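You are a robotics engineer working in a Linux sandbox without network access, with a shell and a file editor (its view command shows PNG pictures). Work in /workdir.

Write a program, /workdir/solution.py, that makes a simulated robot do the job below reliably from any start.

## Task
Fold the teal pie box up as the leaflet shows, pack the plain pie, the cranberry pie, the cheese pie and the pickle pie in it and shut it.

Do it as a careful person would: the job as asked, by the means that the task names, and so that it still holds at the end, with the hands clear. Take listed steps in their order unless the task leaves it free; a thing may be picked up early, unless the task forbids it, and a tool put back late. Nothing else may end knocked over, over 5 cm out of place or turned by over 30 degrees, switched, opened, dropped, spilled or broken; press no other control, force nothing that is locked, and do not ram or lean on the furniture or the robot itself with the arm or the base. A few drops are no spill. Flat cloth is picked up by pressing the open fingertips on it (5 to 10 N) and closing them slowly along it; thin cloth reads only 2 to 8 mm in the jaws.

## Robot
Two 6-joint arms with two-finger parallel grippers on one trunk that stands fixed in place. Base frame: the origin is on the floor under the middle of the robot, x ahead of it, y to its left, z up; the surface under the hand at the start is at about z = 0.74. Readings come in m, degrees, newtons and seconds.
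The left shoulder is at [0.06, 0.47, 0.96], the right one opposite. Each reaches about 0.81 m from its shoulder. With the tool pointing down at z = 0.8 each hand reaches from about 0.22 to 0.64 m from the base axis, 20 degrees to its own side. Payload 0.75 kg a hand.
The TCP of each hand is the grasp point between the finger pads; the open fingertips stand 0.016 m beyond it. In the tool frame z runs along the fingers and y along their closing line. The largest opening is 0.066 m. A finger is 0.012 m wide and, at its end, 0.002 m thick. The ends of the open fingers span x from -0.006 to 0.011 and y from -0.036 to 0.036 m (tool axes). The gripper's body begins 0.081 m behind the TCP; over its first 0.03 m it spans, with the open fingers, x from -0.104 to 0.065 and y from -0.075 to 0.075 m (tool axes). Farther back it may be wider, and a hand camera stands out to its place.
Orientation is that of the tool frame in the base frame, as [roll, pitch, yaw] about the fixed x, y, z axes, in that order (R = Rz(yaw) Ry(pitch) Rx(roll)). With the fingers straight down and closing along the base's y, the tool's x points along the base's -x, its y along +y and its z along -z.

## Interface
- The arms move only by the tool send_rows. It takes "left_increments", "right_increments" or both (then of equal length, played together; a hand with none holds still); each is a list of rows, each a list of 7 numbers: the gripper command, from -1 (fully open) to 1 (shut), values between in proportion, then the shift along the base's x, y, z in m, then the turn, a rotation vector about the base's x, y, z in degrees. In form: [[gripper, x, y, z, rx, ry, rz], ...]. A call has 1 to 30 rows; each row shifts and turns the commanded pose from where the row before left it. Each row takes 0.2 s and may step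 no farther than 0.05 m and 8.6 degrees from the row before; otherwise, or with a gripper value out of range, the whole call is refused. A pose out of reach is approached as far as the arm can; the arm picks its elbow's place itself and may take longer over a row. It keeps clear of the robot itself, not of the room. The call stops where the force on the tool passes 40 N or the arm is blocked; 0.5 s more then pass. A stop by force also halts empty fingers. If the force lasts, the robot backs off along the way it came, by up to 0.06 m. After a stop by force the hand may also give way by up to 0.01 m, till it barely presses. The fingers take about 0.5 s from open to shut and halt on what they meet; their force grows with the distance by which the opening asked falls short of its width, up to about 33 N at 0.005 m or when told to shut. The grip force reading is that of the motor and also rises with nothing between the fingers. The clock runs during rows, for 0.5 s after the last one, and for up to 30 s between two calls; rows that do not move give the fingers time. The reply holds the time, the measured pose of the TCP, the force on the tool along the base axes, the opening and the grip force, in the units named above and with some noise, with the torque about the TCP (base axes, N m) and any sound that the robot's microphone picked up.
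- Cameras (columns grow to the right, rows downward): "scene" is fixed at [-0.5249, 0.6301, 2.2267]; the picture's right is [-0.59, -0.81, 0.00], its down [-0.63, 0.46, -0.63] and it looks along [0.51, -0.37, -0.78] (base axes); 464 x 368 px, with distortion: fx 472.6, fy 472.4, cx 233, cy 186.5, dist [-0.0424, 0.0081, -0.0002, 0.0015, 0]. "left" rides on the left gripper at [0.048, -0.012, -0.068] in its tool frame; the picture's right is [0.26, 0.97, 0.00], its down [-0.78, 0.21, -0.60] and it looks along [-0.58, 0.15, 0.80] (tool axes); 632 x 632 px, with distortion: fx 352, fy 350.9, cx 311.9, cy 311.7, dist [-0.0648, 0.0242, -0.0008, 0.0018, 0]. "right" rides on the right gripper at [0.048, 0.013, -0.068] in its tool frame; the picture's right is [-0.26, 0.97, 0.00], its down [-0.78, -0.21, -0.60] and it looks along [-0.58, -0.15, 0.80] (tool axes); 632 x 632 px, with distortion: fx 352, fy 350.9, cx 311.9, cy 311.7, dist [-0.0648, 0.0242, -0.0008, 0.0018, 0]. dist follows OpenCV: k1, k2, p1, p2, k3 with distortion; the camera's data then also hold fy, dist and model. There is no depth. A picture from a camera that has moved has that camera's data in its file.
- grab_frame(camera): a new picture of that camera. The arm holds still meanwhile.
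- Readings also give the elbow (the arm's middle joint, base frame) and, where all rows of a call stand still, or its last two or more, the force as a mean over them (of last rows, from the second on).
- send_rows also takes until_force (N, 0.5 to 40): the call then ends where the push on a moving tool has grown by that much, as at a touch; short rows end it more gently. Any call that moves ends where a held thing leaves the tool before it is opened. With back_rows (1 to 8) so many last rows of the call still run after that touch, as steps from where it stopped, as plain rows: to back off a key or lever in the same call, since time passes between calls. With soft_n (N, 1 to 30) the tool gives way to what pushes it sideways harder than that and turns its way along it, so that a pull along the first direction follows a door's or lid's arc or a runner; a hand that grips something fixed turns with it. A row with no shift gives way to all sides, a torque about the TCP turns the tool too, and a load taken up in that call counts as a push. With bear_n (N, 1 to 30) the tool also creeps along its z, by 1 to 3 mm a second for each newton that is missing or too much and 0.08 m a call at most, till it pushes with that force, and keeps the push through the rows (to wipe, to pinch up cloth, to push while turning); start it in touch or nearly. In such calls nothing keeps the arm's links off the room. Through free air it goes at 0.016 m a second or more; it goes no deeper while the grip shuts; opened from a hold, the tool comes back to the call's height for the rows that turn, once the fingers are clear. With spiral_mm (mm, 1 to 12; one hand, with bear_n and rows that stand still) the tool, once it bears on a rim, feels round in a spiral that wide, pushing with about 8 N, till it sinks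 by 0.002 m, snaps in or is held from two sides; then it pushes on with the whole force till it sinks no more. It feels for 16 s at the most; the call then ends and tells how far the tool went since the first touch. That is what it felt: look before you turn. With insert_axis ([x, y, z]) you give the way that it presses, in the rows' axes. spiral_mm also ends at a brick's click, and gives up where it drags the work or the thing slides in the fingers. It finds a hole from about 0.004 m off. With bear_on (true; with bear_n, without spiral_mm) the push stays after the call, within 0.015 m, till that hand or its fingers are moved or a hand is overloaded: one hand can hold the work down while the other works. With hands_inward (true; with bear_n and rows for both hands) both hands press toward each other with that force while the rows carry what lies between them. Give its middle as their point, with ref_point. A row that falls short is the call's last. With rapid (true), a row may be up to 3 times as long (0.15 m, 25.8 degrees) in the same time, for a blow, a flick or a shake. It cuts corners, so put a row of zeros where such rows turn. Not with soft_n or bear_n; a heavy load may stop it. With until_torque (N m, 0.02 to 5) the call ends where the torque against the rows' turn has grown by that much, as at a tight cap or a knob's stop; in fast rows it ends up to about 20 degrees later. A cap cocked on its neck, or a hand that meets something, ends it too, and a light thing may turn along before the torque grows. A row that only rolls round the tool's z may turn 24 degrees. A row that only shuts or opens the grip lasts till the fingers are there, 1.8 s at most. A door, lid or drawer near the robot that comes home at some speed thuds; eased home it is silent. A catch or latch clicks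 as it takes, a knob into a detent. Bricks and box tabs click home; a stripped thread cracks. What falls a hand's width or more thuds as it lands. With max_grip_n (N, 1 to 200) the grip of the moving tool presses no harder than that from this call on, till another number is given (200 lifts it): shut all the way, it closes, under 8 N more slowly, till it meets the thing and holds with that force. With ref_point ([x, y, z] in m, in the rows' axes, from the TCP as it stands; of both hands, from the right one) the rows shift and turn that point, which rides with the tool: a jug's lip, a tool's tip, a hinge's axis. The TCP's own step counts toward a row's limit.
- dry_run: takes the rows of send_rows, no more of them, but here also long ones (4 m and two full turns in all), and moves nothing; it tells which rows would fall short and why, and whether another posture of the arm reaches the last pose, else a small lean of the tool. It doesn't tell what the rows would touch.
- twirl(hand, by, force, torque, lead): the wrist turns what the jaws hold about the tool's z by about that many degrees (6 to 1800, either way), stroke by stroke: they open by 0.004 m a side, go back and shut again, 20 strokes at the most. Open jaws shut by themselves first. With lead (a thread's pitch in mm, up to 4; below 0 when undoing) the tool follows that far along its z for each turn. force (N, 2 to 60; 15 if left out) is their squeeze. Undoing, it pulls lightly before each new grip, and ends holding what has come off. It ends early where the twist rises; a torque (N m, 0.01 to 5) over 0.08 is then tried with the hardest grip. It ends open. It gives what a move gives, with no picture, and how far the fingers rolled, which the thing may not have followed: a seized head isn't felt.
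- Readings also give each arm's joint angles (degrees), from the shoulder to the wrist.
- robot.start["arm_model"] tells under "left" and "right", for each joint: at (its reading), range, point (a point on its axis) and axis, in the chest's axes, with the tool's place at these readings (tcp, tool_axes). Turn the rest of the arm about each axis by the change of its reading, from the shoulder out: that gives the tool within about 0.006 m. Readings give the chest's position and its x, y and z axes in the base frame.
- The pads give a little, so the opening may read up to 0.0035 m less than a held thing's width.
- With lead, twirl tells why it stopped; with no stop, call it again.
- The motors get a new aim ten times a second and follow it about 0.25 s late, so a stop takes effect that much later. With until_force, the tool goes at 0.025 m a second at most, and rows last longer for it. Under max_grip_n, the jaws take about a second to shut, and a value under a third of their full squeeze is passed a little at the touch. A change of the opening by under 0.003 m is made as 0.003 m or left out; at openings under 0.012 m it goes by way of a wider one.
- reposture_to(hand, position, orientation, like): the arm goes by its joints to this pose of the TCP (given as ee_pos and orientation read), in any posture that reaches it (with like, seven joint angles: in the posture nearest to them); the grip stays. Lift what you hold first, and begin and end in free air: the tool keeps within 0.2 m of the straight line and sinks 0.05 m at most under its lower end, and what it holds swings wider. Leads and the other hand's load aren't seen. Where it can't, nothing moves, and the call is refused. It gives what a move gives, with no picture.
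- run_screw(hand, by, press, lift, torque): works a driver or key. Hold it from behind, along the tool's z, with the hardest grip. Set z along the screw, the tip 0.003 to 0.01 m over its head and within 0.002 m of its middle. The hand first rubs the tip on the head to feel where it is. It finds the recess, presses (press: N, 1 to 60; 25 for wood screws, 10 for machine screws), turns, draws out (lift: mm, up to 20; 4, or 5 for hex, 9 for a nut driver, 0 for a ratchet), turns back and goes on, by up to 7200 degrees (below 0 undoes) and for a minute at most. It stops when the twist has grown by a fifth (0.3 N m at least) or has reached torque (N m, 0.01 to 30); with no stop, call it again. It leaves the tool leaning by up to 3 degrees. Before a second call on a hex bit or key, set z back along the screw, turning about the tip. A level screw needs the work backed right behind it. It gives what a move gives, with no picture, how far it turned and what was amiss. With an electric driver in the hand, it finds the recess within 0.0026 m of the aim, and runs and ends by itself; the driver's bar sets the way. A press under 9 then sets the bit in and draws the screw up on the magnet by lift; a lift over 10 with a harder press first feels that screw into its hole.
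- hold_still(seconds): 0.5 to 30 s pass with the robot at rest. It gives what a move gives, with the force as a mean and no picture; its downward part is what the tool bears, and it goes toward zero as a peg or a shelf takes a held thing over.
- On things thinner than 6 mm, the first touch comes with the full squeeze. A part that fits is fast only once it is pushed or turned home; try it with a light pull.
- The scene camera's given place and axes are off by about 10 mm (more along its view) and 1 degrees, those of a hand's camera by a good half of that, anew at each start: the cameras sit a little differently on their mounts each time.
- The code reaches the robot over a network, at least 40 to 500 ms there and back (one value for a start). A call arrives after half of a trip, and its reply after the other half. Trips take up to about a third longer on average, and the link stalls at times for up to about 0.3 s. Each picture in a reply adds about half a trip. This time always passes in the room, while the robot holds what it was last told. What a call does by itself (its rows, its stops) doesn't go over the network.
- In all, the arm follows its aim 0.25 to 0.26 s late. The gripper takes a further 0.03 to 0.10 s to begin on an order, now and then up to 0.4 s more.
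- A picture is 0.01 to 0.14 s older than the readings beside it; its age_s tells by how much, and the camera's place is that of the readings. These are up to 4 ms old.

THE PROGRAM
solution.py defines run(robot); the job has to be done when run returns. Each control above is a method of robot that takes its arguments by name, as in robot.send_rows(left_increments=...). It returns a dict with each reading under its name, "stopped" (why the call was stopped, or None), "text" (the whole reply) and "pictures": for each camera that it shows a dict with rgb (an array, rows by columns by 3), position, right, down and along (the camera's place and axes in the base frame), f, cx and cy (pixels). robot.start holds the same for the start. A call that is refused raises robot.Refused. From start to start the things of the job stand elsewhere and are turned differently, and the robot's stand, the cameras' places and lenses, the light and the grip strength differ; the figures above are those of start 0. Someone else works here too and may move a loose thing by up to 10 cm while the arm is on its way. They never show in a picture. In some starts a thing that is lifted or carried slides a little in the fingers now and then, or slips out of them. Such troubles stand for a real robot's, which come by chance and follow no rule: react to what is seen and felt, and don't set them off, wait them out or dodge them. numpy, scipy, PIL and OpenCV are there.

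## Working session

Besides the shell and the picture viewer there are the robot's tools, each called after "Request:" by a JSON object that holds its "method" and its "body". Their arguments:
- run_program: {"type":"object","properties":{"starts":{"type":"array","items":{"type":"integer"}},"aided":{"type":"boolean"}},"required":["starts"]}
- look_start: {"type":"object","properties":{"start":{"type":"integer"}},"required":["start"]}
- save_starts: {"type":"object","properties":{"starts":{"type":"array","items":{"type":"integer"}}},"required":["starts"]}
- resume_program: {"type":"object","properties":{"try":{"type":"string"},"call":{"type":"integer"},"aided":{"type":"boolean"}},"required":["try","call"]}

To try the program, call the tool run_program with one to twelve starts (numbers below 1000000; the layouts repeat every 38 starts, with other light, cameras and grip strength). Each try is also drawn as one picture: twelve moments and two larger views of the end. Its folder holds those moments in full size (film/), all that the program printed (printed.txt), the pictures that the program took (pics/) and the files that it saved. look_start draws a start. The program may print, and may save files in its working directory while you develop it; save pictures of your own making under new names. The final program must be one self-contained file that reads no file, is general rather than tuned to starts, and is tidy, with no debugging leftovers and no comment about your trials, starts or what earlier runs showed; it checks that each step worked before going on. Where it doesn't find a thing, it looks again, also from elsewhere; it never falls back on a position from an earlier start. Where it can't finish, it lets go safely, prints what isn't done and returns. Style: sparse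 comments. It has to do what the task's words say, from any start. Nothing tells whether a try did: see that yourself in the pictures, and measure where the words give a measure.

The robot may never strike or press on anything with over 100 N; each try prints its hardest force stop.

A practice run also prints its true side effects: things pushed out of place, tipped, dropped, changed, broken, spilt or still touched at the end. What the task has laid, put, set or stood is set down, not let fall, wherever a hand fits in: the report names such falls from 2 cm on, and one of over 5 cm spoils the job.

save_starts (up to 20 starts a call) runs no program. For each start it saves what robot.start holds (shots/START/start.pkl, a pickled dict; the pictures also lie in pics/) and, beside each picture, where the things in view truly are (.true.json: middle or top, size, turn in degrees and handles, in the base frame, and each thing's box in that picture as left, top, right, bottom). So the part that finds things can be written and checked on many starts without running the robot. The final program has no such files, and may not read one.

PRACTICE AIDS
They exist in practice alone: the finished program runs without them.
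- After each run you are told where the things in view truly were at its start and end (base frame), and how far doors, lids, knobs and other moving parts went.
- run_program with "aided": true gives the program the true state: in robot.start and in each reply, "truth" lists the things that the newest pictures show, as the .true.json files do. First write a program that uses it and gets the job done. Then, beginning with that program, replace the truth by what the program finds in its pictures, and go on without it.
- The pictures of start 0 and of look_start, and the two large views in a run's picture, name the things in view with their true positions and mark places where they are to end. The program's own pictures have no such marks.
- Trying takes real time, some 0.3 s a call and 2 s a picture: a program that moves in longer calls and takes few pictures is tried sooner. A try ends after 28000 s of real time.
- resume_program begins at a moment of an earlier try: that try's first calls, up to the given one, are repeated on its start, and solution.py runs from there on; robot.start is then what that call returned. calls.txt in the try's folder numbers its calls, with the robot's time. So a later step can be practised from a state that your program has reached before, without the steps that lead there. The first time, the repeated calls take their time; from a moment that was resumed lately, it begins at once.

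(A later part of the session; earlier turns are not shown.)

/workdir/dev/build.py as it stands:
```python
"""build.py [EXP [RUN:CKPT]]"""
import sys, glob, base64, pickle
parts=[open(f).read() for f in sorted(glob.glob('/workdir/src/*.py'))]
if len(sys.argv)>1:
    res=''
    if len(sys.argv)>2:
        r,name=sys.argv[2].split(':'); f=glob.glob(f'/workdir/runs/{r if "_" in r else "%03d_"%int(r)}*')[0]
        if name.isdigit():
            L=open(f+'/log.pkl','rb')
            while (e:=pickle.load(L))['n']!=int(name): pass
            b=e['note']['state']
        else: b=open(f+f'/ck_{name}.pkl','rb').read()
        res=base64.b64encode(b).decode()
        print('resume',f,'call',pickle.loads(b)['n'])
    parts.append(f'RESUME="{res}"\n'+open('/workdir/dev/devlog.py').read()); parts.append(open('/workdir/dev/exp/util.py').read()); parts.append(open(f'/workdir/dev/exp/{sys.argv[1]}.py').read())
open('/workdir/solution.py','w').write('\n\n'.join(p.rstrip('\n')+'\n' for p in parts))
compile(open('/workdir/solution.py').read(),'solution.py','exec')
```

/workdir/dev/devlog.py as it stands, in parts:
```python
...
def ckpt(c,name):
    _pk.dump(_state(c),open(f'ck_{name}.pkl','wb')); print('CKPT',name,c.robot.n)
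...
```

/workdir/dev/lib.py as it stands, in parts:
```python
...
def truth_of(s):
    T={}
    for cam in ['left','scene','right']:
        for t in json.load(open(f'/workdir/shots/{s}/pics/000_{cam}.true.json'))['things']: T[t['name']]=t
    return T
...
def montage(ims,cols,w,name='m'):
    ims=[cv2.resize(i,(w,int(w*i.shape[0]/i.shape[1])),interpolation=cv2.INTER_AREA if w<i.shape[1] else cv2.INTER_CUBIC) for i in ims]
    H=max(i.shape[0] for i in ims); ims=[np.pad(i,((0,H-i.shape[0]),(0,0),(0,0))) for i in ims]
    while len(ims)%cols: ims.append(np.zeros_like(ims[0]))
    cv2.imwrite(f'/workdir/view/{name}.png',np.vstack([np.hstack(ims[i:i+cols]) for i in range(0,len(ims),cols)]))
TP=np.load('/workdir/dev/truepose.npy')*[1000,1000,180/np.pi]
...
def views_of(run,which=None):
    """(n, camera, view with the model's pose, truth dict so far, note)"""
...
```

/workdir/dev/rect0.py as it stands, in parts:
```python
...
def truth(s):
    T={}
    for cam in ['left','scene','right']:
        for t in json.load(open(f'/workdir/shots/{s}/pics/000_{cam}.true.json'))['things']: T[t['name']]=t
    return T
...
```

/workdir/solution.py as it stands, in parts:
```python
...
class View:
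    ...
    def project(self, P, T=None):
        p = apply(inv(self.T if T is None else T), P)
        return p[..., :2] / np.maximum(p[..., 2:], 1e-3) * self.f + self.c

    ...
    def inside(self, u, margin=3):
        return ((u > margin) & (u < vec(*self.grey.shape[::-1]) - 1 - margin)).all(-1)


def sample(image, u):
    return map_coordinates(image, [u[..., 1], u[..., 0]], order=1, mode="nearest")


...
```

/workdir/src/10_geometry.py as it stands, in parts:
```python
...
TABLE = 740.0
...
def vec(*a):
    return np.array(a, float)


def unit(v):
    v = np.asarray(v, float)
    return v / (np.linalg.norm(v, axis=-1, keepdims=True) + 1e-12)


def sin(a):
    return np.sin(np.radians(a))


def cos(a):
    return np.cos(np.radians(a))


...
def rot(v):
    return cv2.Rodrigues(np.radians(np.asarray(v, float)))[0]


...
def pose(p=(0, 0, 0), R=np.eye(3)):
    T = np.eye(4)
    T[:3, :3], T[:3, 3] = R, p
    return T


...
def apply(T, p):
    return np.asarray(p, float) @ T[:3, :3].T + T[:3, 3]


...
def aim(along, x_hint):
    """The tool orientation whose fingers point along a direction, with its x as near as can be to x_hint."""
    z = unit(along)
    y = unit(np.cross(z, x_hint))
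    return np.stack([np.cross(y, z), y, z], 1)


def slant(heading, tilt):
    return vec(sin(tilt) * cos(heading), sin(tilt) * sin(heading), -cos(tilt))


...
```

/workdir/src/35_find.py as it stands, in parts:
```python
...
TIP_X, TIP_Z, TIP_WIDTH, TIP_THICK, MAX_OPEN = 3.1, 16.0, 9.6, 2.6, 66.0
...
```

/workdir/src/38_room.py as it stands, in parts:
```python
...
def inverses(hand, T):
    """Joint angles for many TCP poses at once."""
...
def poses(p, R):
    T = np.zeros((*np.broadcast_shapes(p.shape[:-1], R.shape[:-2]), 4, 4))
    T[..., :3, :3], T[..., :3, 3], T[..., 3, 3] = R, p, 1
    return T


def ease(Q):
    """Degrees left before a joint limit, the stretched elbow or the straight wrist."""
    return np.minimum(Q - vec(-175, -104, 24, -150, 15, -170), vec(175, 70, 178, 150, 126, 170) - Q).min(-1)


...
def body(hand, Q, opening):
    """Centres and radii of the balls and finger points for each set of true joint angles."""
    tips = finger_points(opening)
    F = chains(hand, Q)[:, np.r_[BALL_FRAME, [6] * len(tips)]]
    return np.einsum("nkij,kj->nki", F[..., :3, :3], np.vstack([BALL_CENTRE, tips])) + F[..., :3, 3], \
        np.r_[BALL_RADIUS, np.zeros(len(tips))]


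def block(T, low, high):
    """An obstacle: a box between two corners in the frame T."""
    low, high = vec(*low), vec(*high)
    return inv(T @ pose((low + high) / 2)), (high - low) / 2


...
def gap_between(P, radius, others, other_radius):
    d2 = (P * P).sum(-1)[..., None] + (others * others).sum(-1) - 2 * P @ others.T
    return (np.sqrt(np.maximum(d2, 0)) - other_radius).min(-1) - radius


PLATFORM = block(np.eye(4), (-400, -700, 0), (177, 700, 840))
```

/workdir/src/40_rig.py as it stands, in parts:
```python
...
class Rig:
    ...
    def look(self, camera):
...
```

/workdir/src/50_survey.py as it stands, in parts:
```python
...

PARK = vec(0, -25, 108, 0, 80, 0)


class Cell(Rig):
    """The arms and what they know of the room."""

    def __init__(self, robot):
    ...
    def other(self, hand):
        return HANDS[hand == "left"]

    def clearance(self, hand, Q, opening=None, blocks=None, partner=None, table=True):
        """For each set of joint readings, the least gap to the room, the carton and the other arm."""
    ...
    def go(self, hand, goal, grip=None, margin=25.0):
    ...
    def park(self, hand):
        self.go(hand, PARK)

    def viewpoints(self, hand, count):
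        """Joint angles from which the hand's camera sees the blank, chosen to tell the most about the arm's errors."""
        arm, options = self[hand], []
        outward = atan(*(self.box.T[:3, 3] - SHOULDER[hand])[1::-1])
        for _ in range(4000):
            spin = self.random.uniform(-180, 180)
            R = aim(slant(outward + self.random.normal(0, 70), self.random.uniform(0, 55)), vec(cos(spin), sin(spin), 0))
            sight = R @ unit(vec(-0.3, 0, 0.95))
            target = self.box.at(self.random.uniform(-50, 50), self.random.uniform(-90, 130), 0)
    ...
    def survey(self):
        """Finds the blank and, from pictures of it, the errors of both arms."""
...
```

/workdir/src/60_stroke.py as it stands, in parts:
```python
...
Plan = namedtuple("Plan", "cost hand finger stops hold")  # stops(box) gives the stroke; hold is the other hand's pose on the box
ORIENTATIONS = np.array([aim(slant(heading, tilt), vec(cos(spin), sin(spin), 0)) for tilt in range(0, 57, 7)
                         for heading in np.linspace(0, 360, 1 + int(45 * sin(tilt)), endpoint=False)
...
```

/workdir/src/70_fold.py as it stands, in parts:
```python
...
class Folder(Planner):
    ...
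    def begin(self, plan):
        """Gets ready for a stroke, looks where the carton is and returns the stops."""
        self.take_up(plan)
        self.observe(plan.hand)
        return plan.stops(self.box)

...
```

```bash
cd /workdir && ls shots/27 shots/27/pics; cat shots/27/pics/*scene*.true.json | python3 -c "
import json,sys
d=json.load(sys.stdin)
for t in (d if isinstance(d,list) else d.get('things',d)): print({k:v for k,v in t.items()} if 'pie box ' not in t['name'] or 'leaflet' in t['name'] else t['name'])
" | head -30; cat dev/overview.py dev/leaflet.py dev/mont.py
```

```text
shots/27:
pics
start.pkl

shots/27/pics:
000_left.json
000_left.png
000_left.true.json
000_right.json
000_right.png
000_right.true.json
000_scene.json
000_scene.png
000_scene.true.json
{'name': 'teal pie box', 'centre': [0.365, 0.06, 0.741], 'size': [0.173, 0.183, 0.003], 'yaw': -12.0, 'tilt': 0, 'foot_top_z': [0.74, 0.743], 'box': [199, 186, 285, 248]}
{'name': 'plain pie', 'centre': [0.466, -0.345, 0.76], 'size': [0.051, 0.051, 0.032], 'yaw': 100.0, 'tilt': 0, 'foot_top_z': [0.744, 0.776], 'box': [244, 124, 258, 138]}
teal pie box inside
{'name': 'cranberry pie', 'centre': [0.45, -0.258, 0.76], 'size': [0.051, 0.051, 0.032], 'yaw': 140.0, 'tilt': 0, 'foot_top_z': [0.744, 0.776], 'box': [241, 137, 256, 151]}
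{'name': 'cheese pie', 'centre': [0.379, -0.36, 0.76], 'size': [0.051, 0.051, 0.032], 'yaw': -180.0, 'tilt': 0, 'foot_top_z': [0.744, 0.776], 'box': [267, 126, 282, 140]}
{'name': 'pickle pie', 'centre': [0.363, -0.274, 0.76], 'size': [0.051, 0.051, 0.032], 'yaw': -140.0, 'tilt': 0, 'foot_top_z': [0.744, 0.776], 'box': [266, 139, 281, 154]}
teal pie box left front ear
teal pie box left side
teal pie box front wall
teal pie box wall top
teal pie box inner wall
{'name': 'pie tray', 'centre': [0.415, -0.309, 0.744], 'size': [0.19, 0.19, 0.008], 'yaw': 100.0, 'tilt': 0, 'foot_top_z': [0.74, 0.748], 'box': [232, 127, 288, 160]}
teal pie box right front ear
teal pie box left back ear
teal pie box right side
teal pie box back wall
import cv2, json, numpy as np, sys
for cam in ['left','scene','right']:
    ims=[]
    for s in range(20):
        im=cv2.imread(f'shots/{s}/pics/000_{cam}.png')
        im=cv2.resize(im,(400,int(400*im.shape[0]/im.shape[1])),interpolation=cv2.INTER_AREA)
        cv2.putText(im,str(s),(5,25),0,1,(0,0,255),2)
        ims.append(im)
    cv2.imwrite(f'view/ov_{cam}.png',np.vstack([np.hstack(ims[i*5:i*5+5]) for i in range(4)]))
for s in range(20):
    T={}
    for cam in ['left','scene','right']:
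        for t in json.load(open(f'shots/{s}/pics/000_{cam}.true.json'))['things']: T[t['name']]=t
    b=T['teal pie box']; tr=T.get('pie tray',{})
    print(s,b['centre'],b['size'],b['yaw'],T['teal pie box inside']['size'],'tray',tr.get('centre'),tr.get('size'),tr.get('yaw'),T['plain pie']['size'],[n for n in T if 'teal' not in n])
exec(open('/workdir/dev/lib.py').read())
ims=[]
for s in [0,3,7,8,12,13,17,18,22,24,25,26,30,31,34]:
    d=pickle.load(open(f'shots/{s}/start.pkl','rb')); V={k:View(c) for k,c in d['pictures'].items()}
    c,(T,S),info=fit_carton([V['left'],V['scene']],Carton(*TP[s]),(15,4),(0.01,0.01),reaches=WIDE_SEARCH)
    yy,xx=np.meshgrid(np.arange(600,-450,-2.),np.arange(800,50,-2.)); P=np.stack([xx,yy,0*xx+740],-1)
    u=V['scene'].project(P,S).astype(np.float32); im=cv2.remap(V['scene'].rgb[...,::-1],u[...,0],u[...,1],cv2.INTER_LINEAR)
    u=V['left'].project(P,T).astype(np.float32); im2=cv2.remap(V['left'].rgb[...,::-1],u[...,0],u[...,1],cv2.INTER_LINEAR)
    m=(im2.mean(-1)>45)&V['left'].inside(u)|((im.mean(-1)<60)&V['left'].inside(u)); im[m]=im2[m]
    for x in range(100,800,100): cv2.line(im,(0,(800-x)//2),(600,(800-x)//2),(0,0,255) if x==400 else (0,200,255),1)
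    for y in range(-400,600,100): cv2.line(im,((600-y)//2,0),((600-y)//2,600),(0,0,255) if y==0 else (0,200,255),1)
    cv2.putText(im,str(s),(5,25),0,1,(255,0,0),2); ims.append(im)
montage(ims,4,480)
import cv2, sys, numpy as np, os
out=sys.argv[1]; cols=int(sys.argv[2]); w=int(sys.argv[3]); ims=[]
for f in sys.argv[4:]:
    im=cv2.imread(f); im=cv2.resize(im,(w,int(w*im.shape[0]/im.shape[1])),interpolation=cv2.INTER_AREA if w<im.shape[1] else cv2.INTER_CUBIC)
    cv2.putText(im,os.path.basename(f)[:-4],(3,14),0,0.5,(0,0,255),1)
    ims.append(im)
H=max(i.shape[0] for i in ims); ims=[np.pad(i,((0,H-i.shape[0]),(0,0),(0,0))) for i in ims]
while len(ims)%cols: ims.append(np.zeros_like(ims[0]))
cv2.imwrite(f'/workdir/view/{out}.png',np.vstack([np.hstack(ims[i:i+cols]) for i in range(0,len(ims),cols)]))
```

```bash
cd /workdir && cat > /tmp/t2.py <<'EOF'
exec(open('/workdir/dev/lib.py').read())
for s in range(38):
    T=truth_of(s); tr=T.get('pie tray'); lf=T.get('pie box leaflet')
    f=lambda t:'-' if t is None else f"{t['centre'][0]*1000:.0f},{t['centre'][1]*1000:.0f},{t['yaw']:.0f}"
    d=pickle.load(open(f'shots/{s}/start.pkl','rb'))
    print(s,TP[s].round().astype(int),'tray',f(tr),'leaf',f(lf),lf and lf['size'],[n for n in T if 'pie' not in n],sum(n.endswith(' pie') for n in T),np.round(np.array(d['pictures']['scene']['position'])*1000).astype(int),d['chest position'][2], np.round(np.array(d['left_ee_pos'])*1000).astype(int),np.round(np.array(d['right_ee_pos'])*1000).astype(int))
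EOF
python3 /tmp/t2.py
```

```text
0 [440 121  34] tray 390,-284,179 leaf - None [] 4 [-525  630 2227] 0.96 [ 287   19 1057] [ 389 -373  996]
1 [443 139   9] tray 412,-225,-111 leaf - None [] 4 [-143 -455 1895] 0.9599 [ 345   72 1036] [ 391 -282 1009]
2 [469  39   8] tray 388,-266,157 leaf - None [] 4 [-359  745 1614] 0.9599 [346  65 974] [ 438 -355 1058]
3 [469  91 -16] tray 470,-351,-48 leaf - None [] 4 [ 154  721 1909] 0.96 [286 -24 945] [ 362 -392  984]
4 [390 180 -23] tray 446,-207,-125 leaf - None [] 4 [ 126  828 1398] 0.9601 [ 337  104 1020] [ 372 -255 1009]
5 [388 124 -15] tray 426,-291,65 leaf - None [] 4 [ 133 -472 1614] 0.9599 [ 288   10 1040] [ 452 -326  980]
6 [478  69 -24] tray 502,-293,-122 leaf - None [] 4 [ -10 -402 1511] 0.9601 [349  44 980] [ 394 -348  994]
7 [350  91 -20] tray 350,-292,152 leaf - None [] 4 [ 230  787 1382] 0.9602 [350  30 979] [ 313 -329 1034]
8 [274  69  31] tray 321,-339,171 leaf - None [] 4 [-583  652 2228] 0.9599 [285 -27 944] [ 337 -359 1058]
9 [398 137  20] tray 437,-227,102 leaf - None [] 4 [-539  971 1970] 0.9599 [ 285   42 1064] [ 371 -261 1019]
10 [394 150  37] tray 364,-284,-13 leaf - None [] 4 [ -70 -448 1601] 0.9598 [ 349   46 1018] [ 427 -317 1015]
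11 [320 141  11] tray 339,-207,144 leaf - None [] 3 [ 219 -514 1582] 0.9599 [350  43 968] [ 411 -325 1057]
12 [431  66   9] tray 383,-299,-92 leaf - None [] 4 [  27 -321 1637] 0.9598 [ 288    6 1064] [ 375 -298 1072]
13 [326 171 -14] tray 442,-197,119 leaf - None [] 4 [ 245  802 1459] 0.96 [339  94 972] [ 361 -209 1048]
14 [433 189  14] tray 415,-203,91 leaf - None [] 4 [-198  978 2208] 0.9601 [382 166 976] [ 324 -140  991]
15 [429  93 -25] tray 315,-245,-173 leaf - None [] 4 [-262 -487 1363] 0.9599 [ 352   10 1005] [ 452 -395 1058]
16 [362 138 -20] tray 281,-202,-8 leaf - None [] 4 [  90 -418 1645] 0.96 [ 284   54 1050] [ 401 -300  972]
17 [479 143   9] tray 370,-190,137 leaf - None [] 4 [ 230  800 1409] 0.9599 [ 334  114 1027] [ 308 -173 1070]
18 [411  76  -2] tray 484,-227,26 leaf - None [] 4 [ 289 -481 1620] 0.9601 [ 282   60 1077] [ 423 -281 1022]
19 [414 127   4] tray 351,-254,-18 leaf - None [] 4 [ 119  782 1365] 0.96 [ 342   84 1032] [ 325 -263 1063]
20 [405  61  -8] tray 364,-283,100 leaf - None [] 4 [ 114 -498 1577] 0.9601 [ 288   -5 1042] [ 403 -385 1045]
21 [445 159   9] tray 411,-219,-128 leaf - None [] 4 [ 244  724 1534] 0.9599 [341  90 999] [ 345 -234  983]
22 [368 179 159] tray 319,-312,-51 leaf - None [] 4 [-419  661 1704] 0.96 [286 -25 982] [ 358 -348 1033]
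23 [359 158  16] tray 433,-205,125 leaf - None [] 4 [ 177   21 1818] 0.96 [338  98 991] [ 391 -326 1041]
24 [323 184  -7] tray 369,-144,100 leaf - None [] 4 [ 193  704 1562] 0.9601 [ 333  117 1009] [ 354 -221 1046]
25 [ 403  220 -159] tray 353,-245,-171 leaf - None [] 4 [  63  509 1661] 0.9599 [ 349   47 1022] [ 426 -294 1005]
26 [387 136 164] tray 292,-352,-8 leaf - None [] 4 [-425 1034 1923] 0.96 [ 287   24 1049] [ 308 -392 1037]
27 [365  60 -12] tray 415,-309,100 leaf - None [] 4 [ 154  713 1403] 0.96 [ 288   12 1042] [ 334 -446 1052]
28 [325 228  -5] tray 453,-200,-123 leaf - None [] 4 [  51  792 1476] 0.96 [ 271  100 1073] [ 351 -227  996]
29 [406 131  27] tray 430,-289,76 leaf - None [] 4 [ 148 1123 1605] 0.9599 [ 346   65 1026] [ 394 -312 1030]
30 [371   1 -29] tray 344,-343,-174 leaf - None [] 4 [-157  488 1476] 0.96 [287 -13 975] [ 290 -437  970]
31 [501 212  13] tray - leaf - None [] 4 [ 290  856 1456] 0.96 [374 185 970] [ 312 -166 1046]
32 [290  67   1] tray - leaf - None [] 4 [  10  -55 1747] 0.9601 [350  36 980] [ 328 -259 1068]
33 [369 134 -17] tray 315,-302,136 leaf - None [] 4 [ 218  788 1448] 0.9599 [286 -31 945] [ 310 -375  994]
34 [321 171  25] tray - leaf 595,165,-86 [0.42, 0.193, 0.265] [] 4 [-145    6 1467] 0.96 [345  73 981] [ 380 -266 1077]
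35 [374 159  24] tray 463,-286,12 leaf - None [] 4 [-115   95 2123] 0.9599 [ 349   49 1026] [ 333 -252 1076]
36 [440 125  28] tray 464,-260,-34 leaf - None [] 4 [-112 -399 1514] 0.96 [341  90 975] [ 354 -221 1023]
37 [456  35  -4] tray 433,-285,91 leaf - None [] 4 [  -1 -342 1572] 0.9598 [ 352   17 1006] [ 332 -332  971]
```

View /workdir/view/leaf.png

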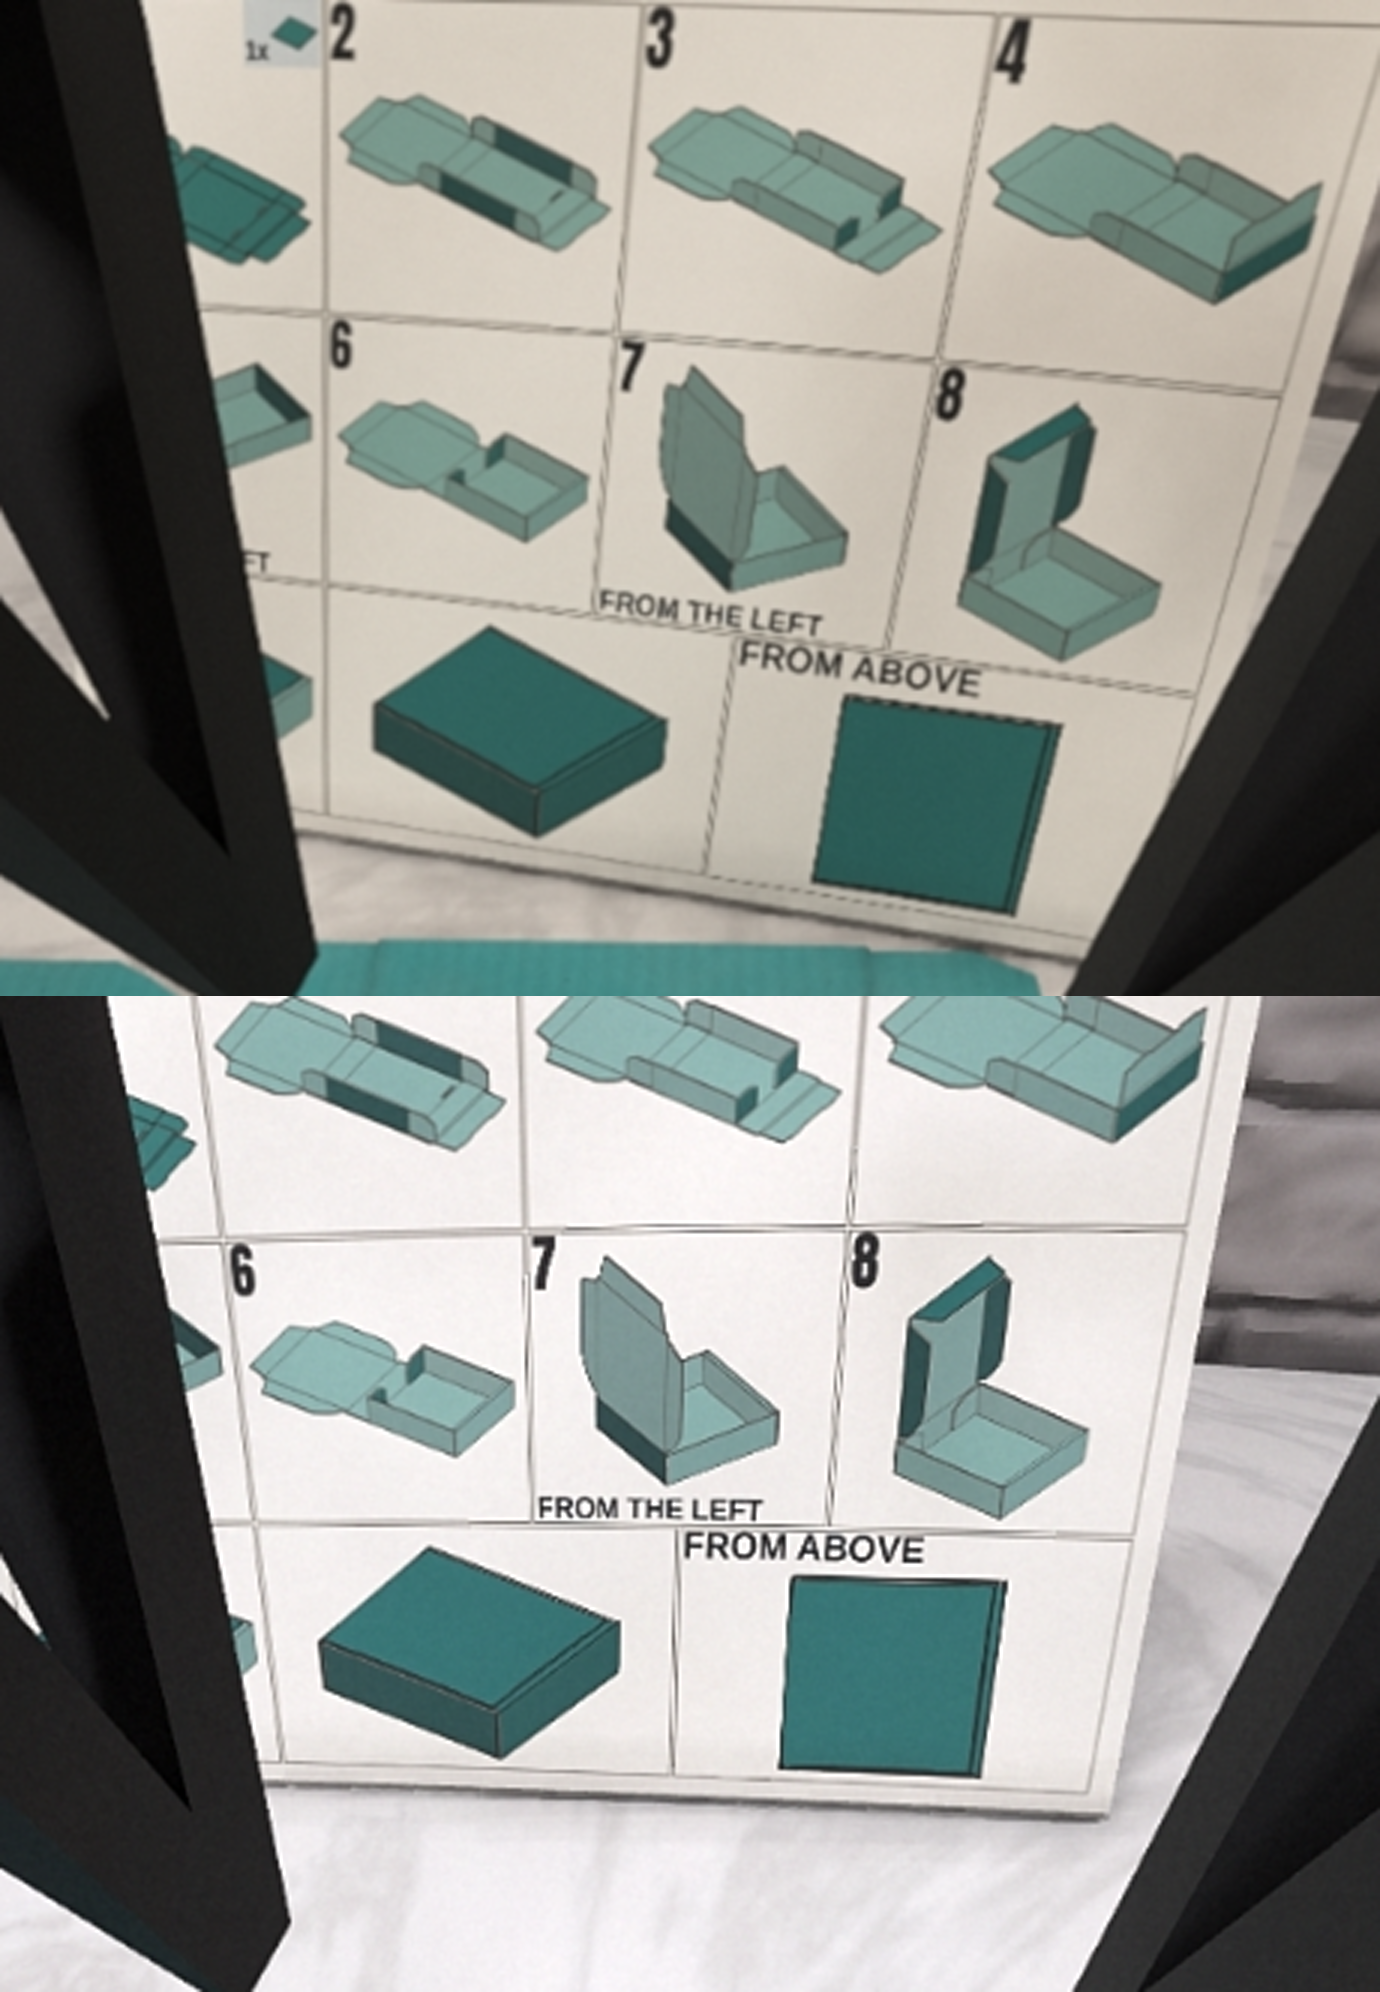

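```bash
cd /workdir && cat > /tmp/t2.py <<'EOF'
exec(open('/workdir/dev/lib.py').read())
ims=[]
for s in range(38):
    im=cv2.imread(f'shots/{s}/pics/000_scene.png'); cv2.putText(im,str(s),(5,30),0,1.1,(0,0,255),2); ims.append(im)
montage(ims[:20],5,380,'a'); montage(ims[20:],5,380,'b')
EOF
python3 /tmp/t2.py
```

```text
(no output)
```

View /workdir/view/a.png

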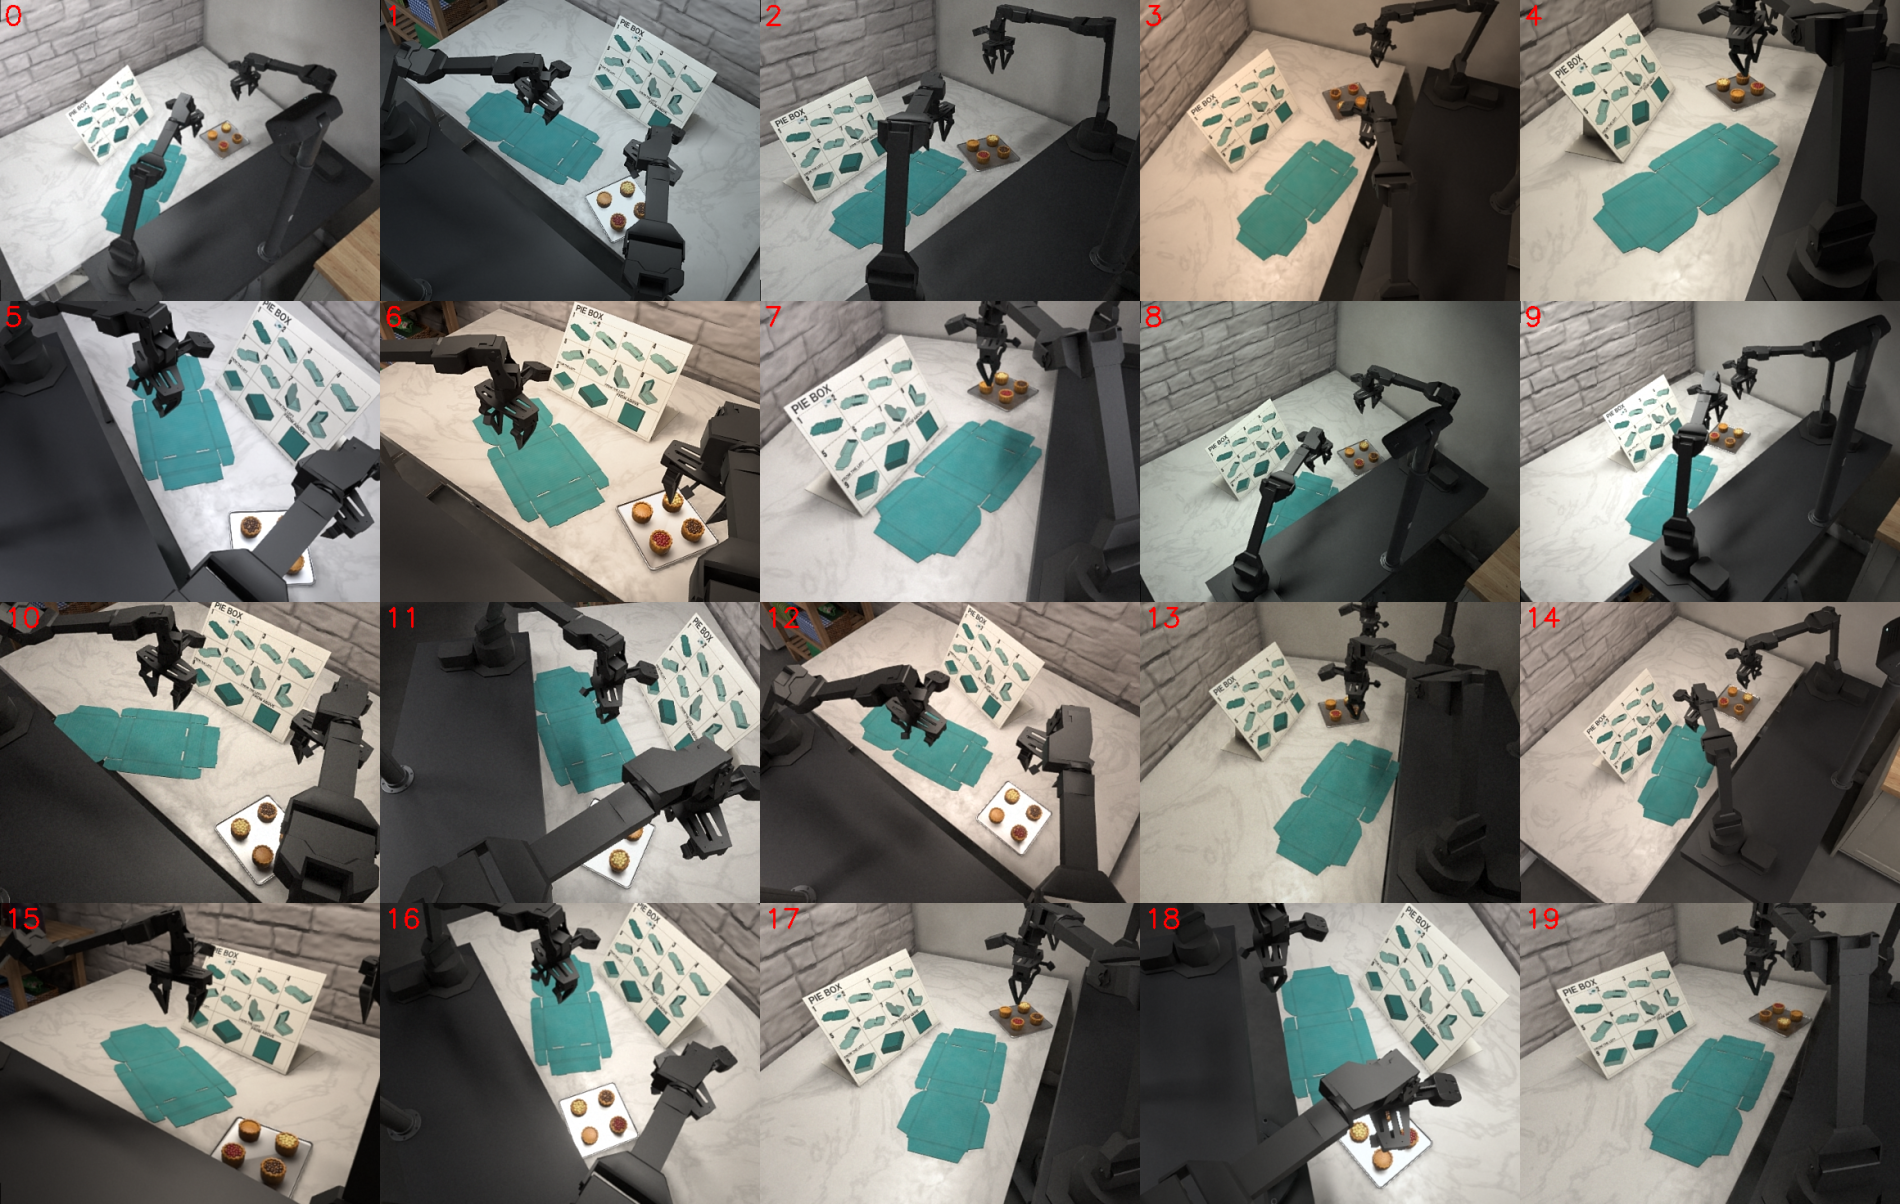

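View /workdir/view/b.png

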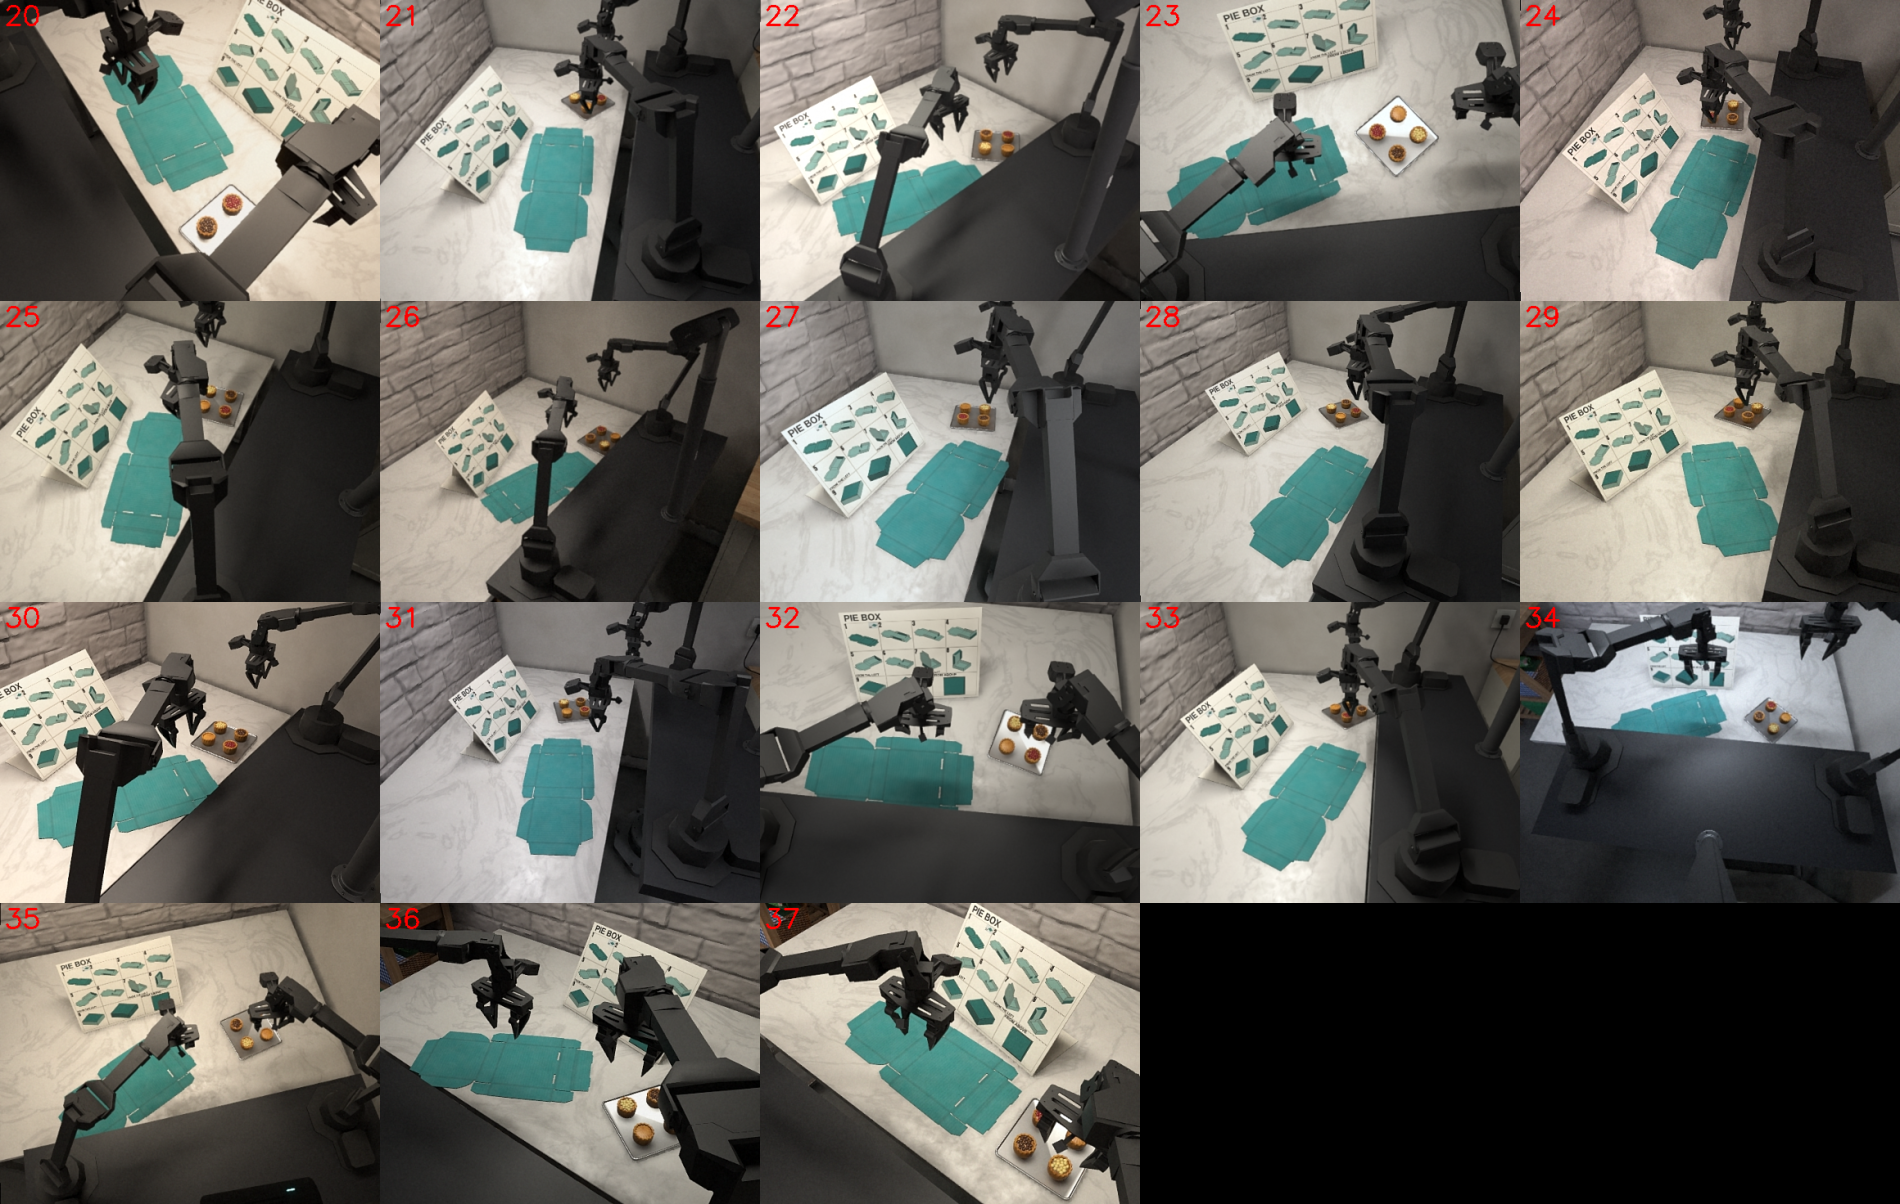

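```bash
cd /workdir && cat > /tmp/t2.py <<'EOF'
exec(open('/workdir/dev/lib.py').read())
L=pose((679,113,TABLE),rot(Z*-10))
C=apply(L,[(-90,-200,10),(-90,200,10),(40,200,260),(40,-200,260)])
best=[]
for run in (43,44,45,48,53):
    for n,h,v,t,note in views_of(run):
        if h=='scene': continue
        g=np.array([C[0]+(C[1]-C[0])*a+(C[3]-C[0])*b for a in np.linspace(0,1,9) for b in np.linspace(0,1,7)])
        u=v.project(g); ok=v.inside(u)&((g-v.T[:3,3])@v.T[:3,2]>30); ok[ok]=sample(v.hidden,u[ok])==0
        if ok.mean()>0.3: best.append((ok.mean(),run,n,h,v.rgb,v.T,v.f,v.c,v.hidden))
best.sort(key=lambda b:-b[0]); sel=[]
for b in best:
    if all(np.linalg.norm(b[5][:3,3]-s[5][:3,3])>60 for s in sel): sel.append(b)
for b in sel[:6]: print(b[:4],b[5][:3,3])
pickle.dump(sel[:6],open('/tmp/leafviews.pkl','wb'))
montage([b[4][...,::-1] for b in sel[:6]],3,400)
EOF
python3 /tmp/t2.py
```

```text
(np.float64(0.5238095238095238), 48, 492, 'left') [288.03 291.29 955.18]
(np.float64(0.5079365079365079), 53, 566, 'left') [ 285.69  318.03 1034.86]
(np.float64(0.49206349206349204), 48, 495, 'left') [203.84 303.43 978.55]
(np.float64(0.3492063492063492), 53, 584, 'left') [360.93 330.11 850.26]
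(np.float64(0.3333333333333333), 45, 479, 'left') [ 362.04  345.49 1052.47]
(np.float64(0.30158730158730157), 48, 468, 'left') [326.63 457.84 852.18]
```

View /workdir/view/m.png

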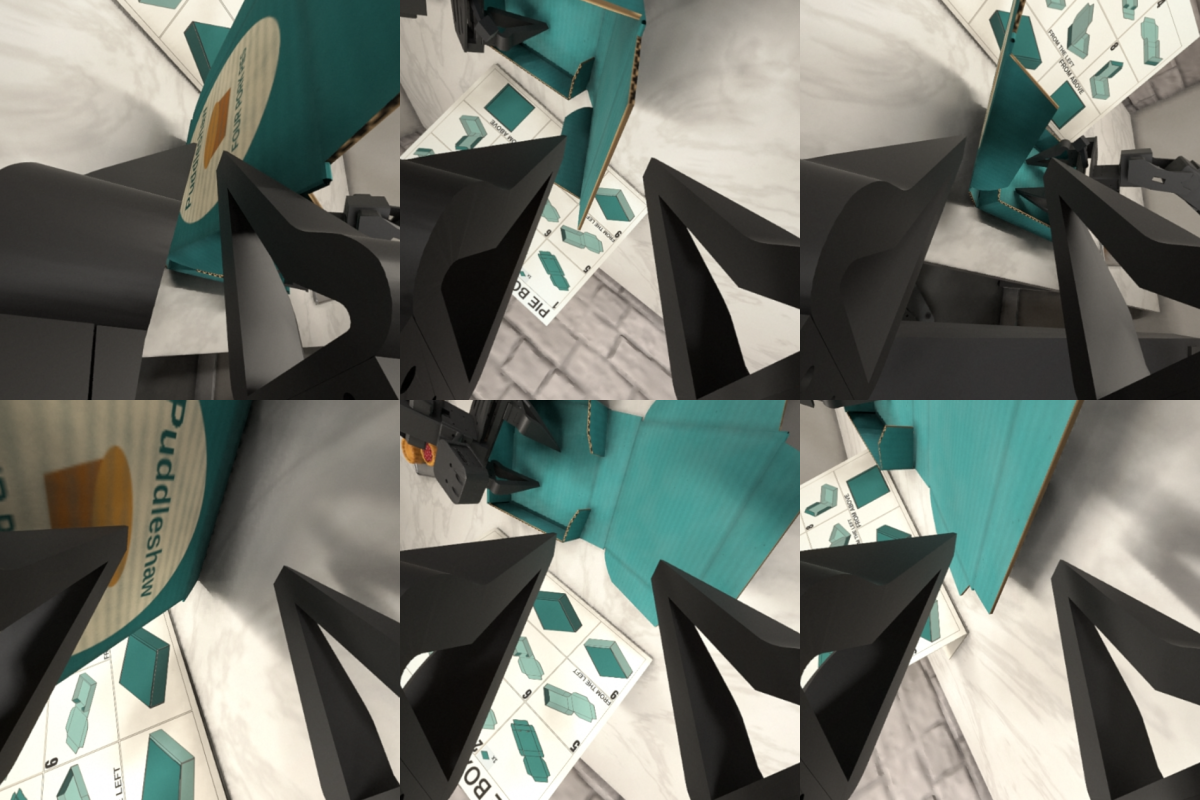

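```bash
cd /workdir && python3 - <<'EOF'
s=open('src/50_survey.py').read()
s=s.replace('''PARK = vec(0, -25, 108, 0, 80, 0)
''','''PARK = vec(0, -25, 108, 0, 80, 0)
ORIENTATIONS = np.array([aim(slant(heading, tilt), vec(cos(spin), sin(spin), 0)) for tilt in range(0, 57, 7)
                         for heading in np.linspace(0, 360, 1 + int(45 * sin(tilt)), endpoint=False)
                         for spin in range(0, 360, 12)])
SIGHT = unit(vec(-0.2, 0, 0.98))  # the middle of what a hand's camera sees past its fingers, in the tool frame
''')
s=s.replace('''    def viewpoints(self, hand, count):''','''    def vantages(self, hand, target, distance, cost, count=1, margin=35.0):
        """Joint angles from which the hand's camera sees a point, best first by cost(lines of sight) and by the way there."""
        arm, mate, R = self[hand], self[self.other(hand)], ORIENTATIONS
        sights = R @ SIGHT
        eyes = target - sights * distance
        Q = inverses(hand, poses(eyes - R @ arm.mount[:3, 3], R)) - arm.errors[:6]
        costs = cost(sights) + (np.abs(Q - arm.aimed) * [1.3, 1.3, 1, 0.7, 0.8, 0.5]).max(1) / 100
        order = np.argsort(costs)
        order = order[(ease(Q) > 8)[order]]
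        others, radius = body(mate.hand, mate.aimed, mate.grip)
        found = []
        for chunk in np.array_split(order, len(order) // 60 + 1)[:25]:
            if len(chunk) == 0 or len(found) >= count:
                break
            line = eyes[chunk, None] + sights[chunk, None] * np.linspace(0, distance - 40, 8)[:, None]
            free = (self.clearance(hand, Q[chunk], MAX_OPEN) > margin) & (gap_between(line, 0, others[0], radius).min(1) > 15)
            for i in chunk[free]:
                if all(sights[i] @ sights[j] < 0.95 for j in found):
                    found.append(i)
        return list(Q[found[:count]])

    def look_at(self, hand, target, distance, sight=-Z):
        """A picture of a point, seen as nearly along a line of sight as the arm can; None if it cannot."""
        for q in self.vantages(hand, target, distance, lambda sights: 12 * (1 - sights @ unit(sight))):
            self.go(hand, q, MAX_OPEN)
            return self.look(hand)
        return None

    def viewpoints(self, hand, count):''')
open('src/50_survey.py','w').write(s)
s=open('src/60_stroke.py').read()
i=s.index('ORIENTATIONS = '); j=s.index('HOLDS = ')
open('src/60_stroke.py','w').write(s[:i]+s[j:])
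EOF
cat > dev/exp/look.py <<'EOF'
def run(robot):
    t0=_t.time(); c=begin(robot,Dev); m=c.survey(); print('misses',m,c.box.T[:2,3],c.box.yaw,_t.time()-t0)
    c.fixtures=[PLATFORM,block(np.eye(4),(500,-700,0),(900,700,1000))]
    c.look('scene'); c.look_at('left',vec(640,120,860),420,vec(1,-.2,-.9)); c.park('left')
    p=np.mean([np.array(t['centre'])*1000 for n,t in c.robot.truth.items() if n.endswith(' pie')],0)
    c.look_at('right',p,300); c.look_at('right',p,200); c.look_at('right',vec(280,0,TABLE),330); c.park('right')
    ckpt(c,'surveyed'); print({k:(v['centre'],v['yaw']) for k,v in c.robot.truth.items() if 'leaflet' in k or 'tray' in k},_t.time()-t0)
EOF
python3 dev/build.py look
```

```text
(no output)
```

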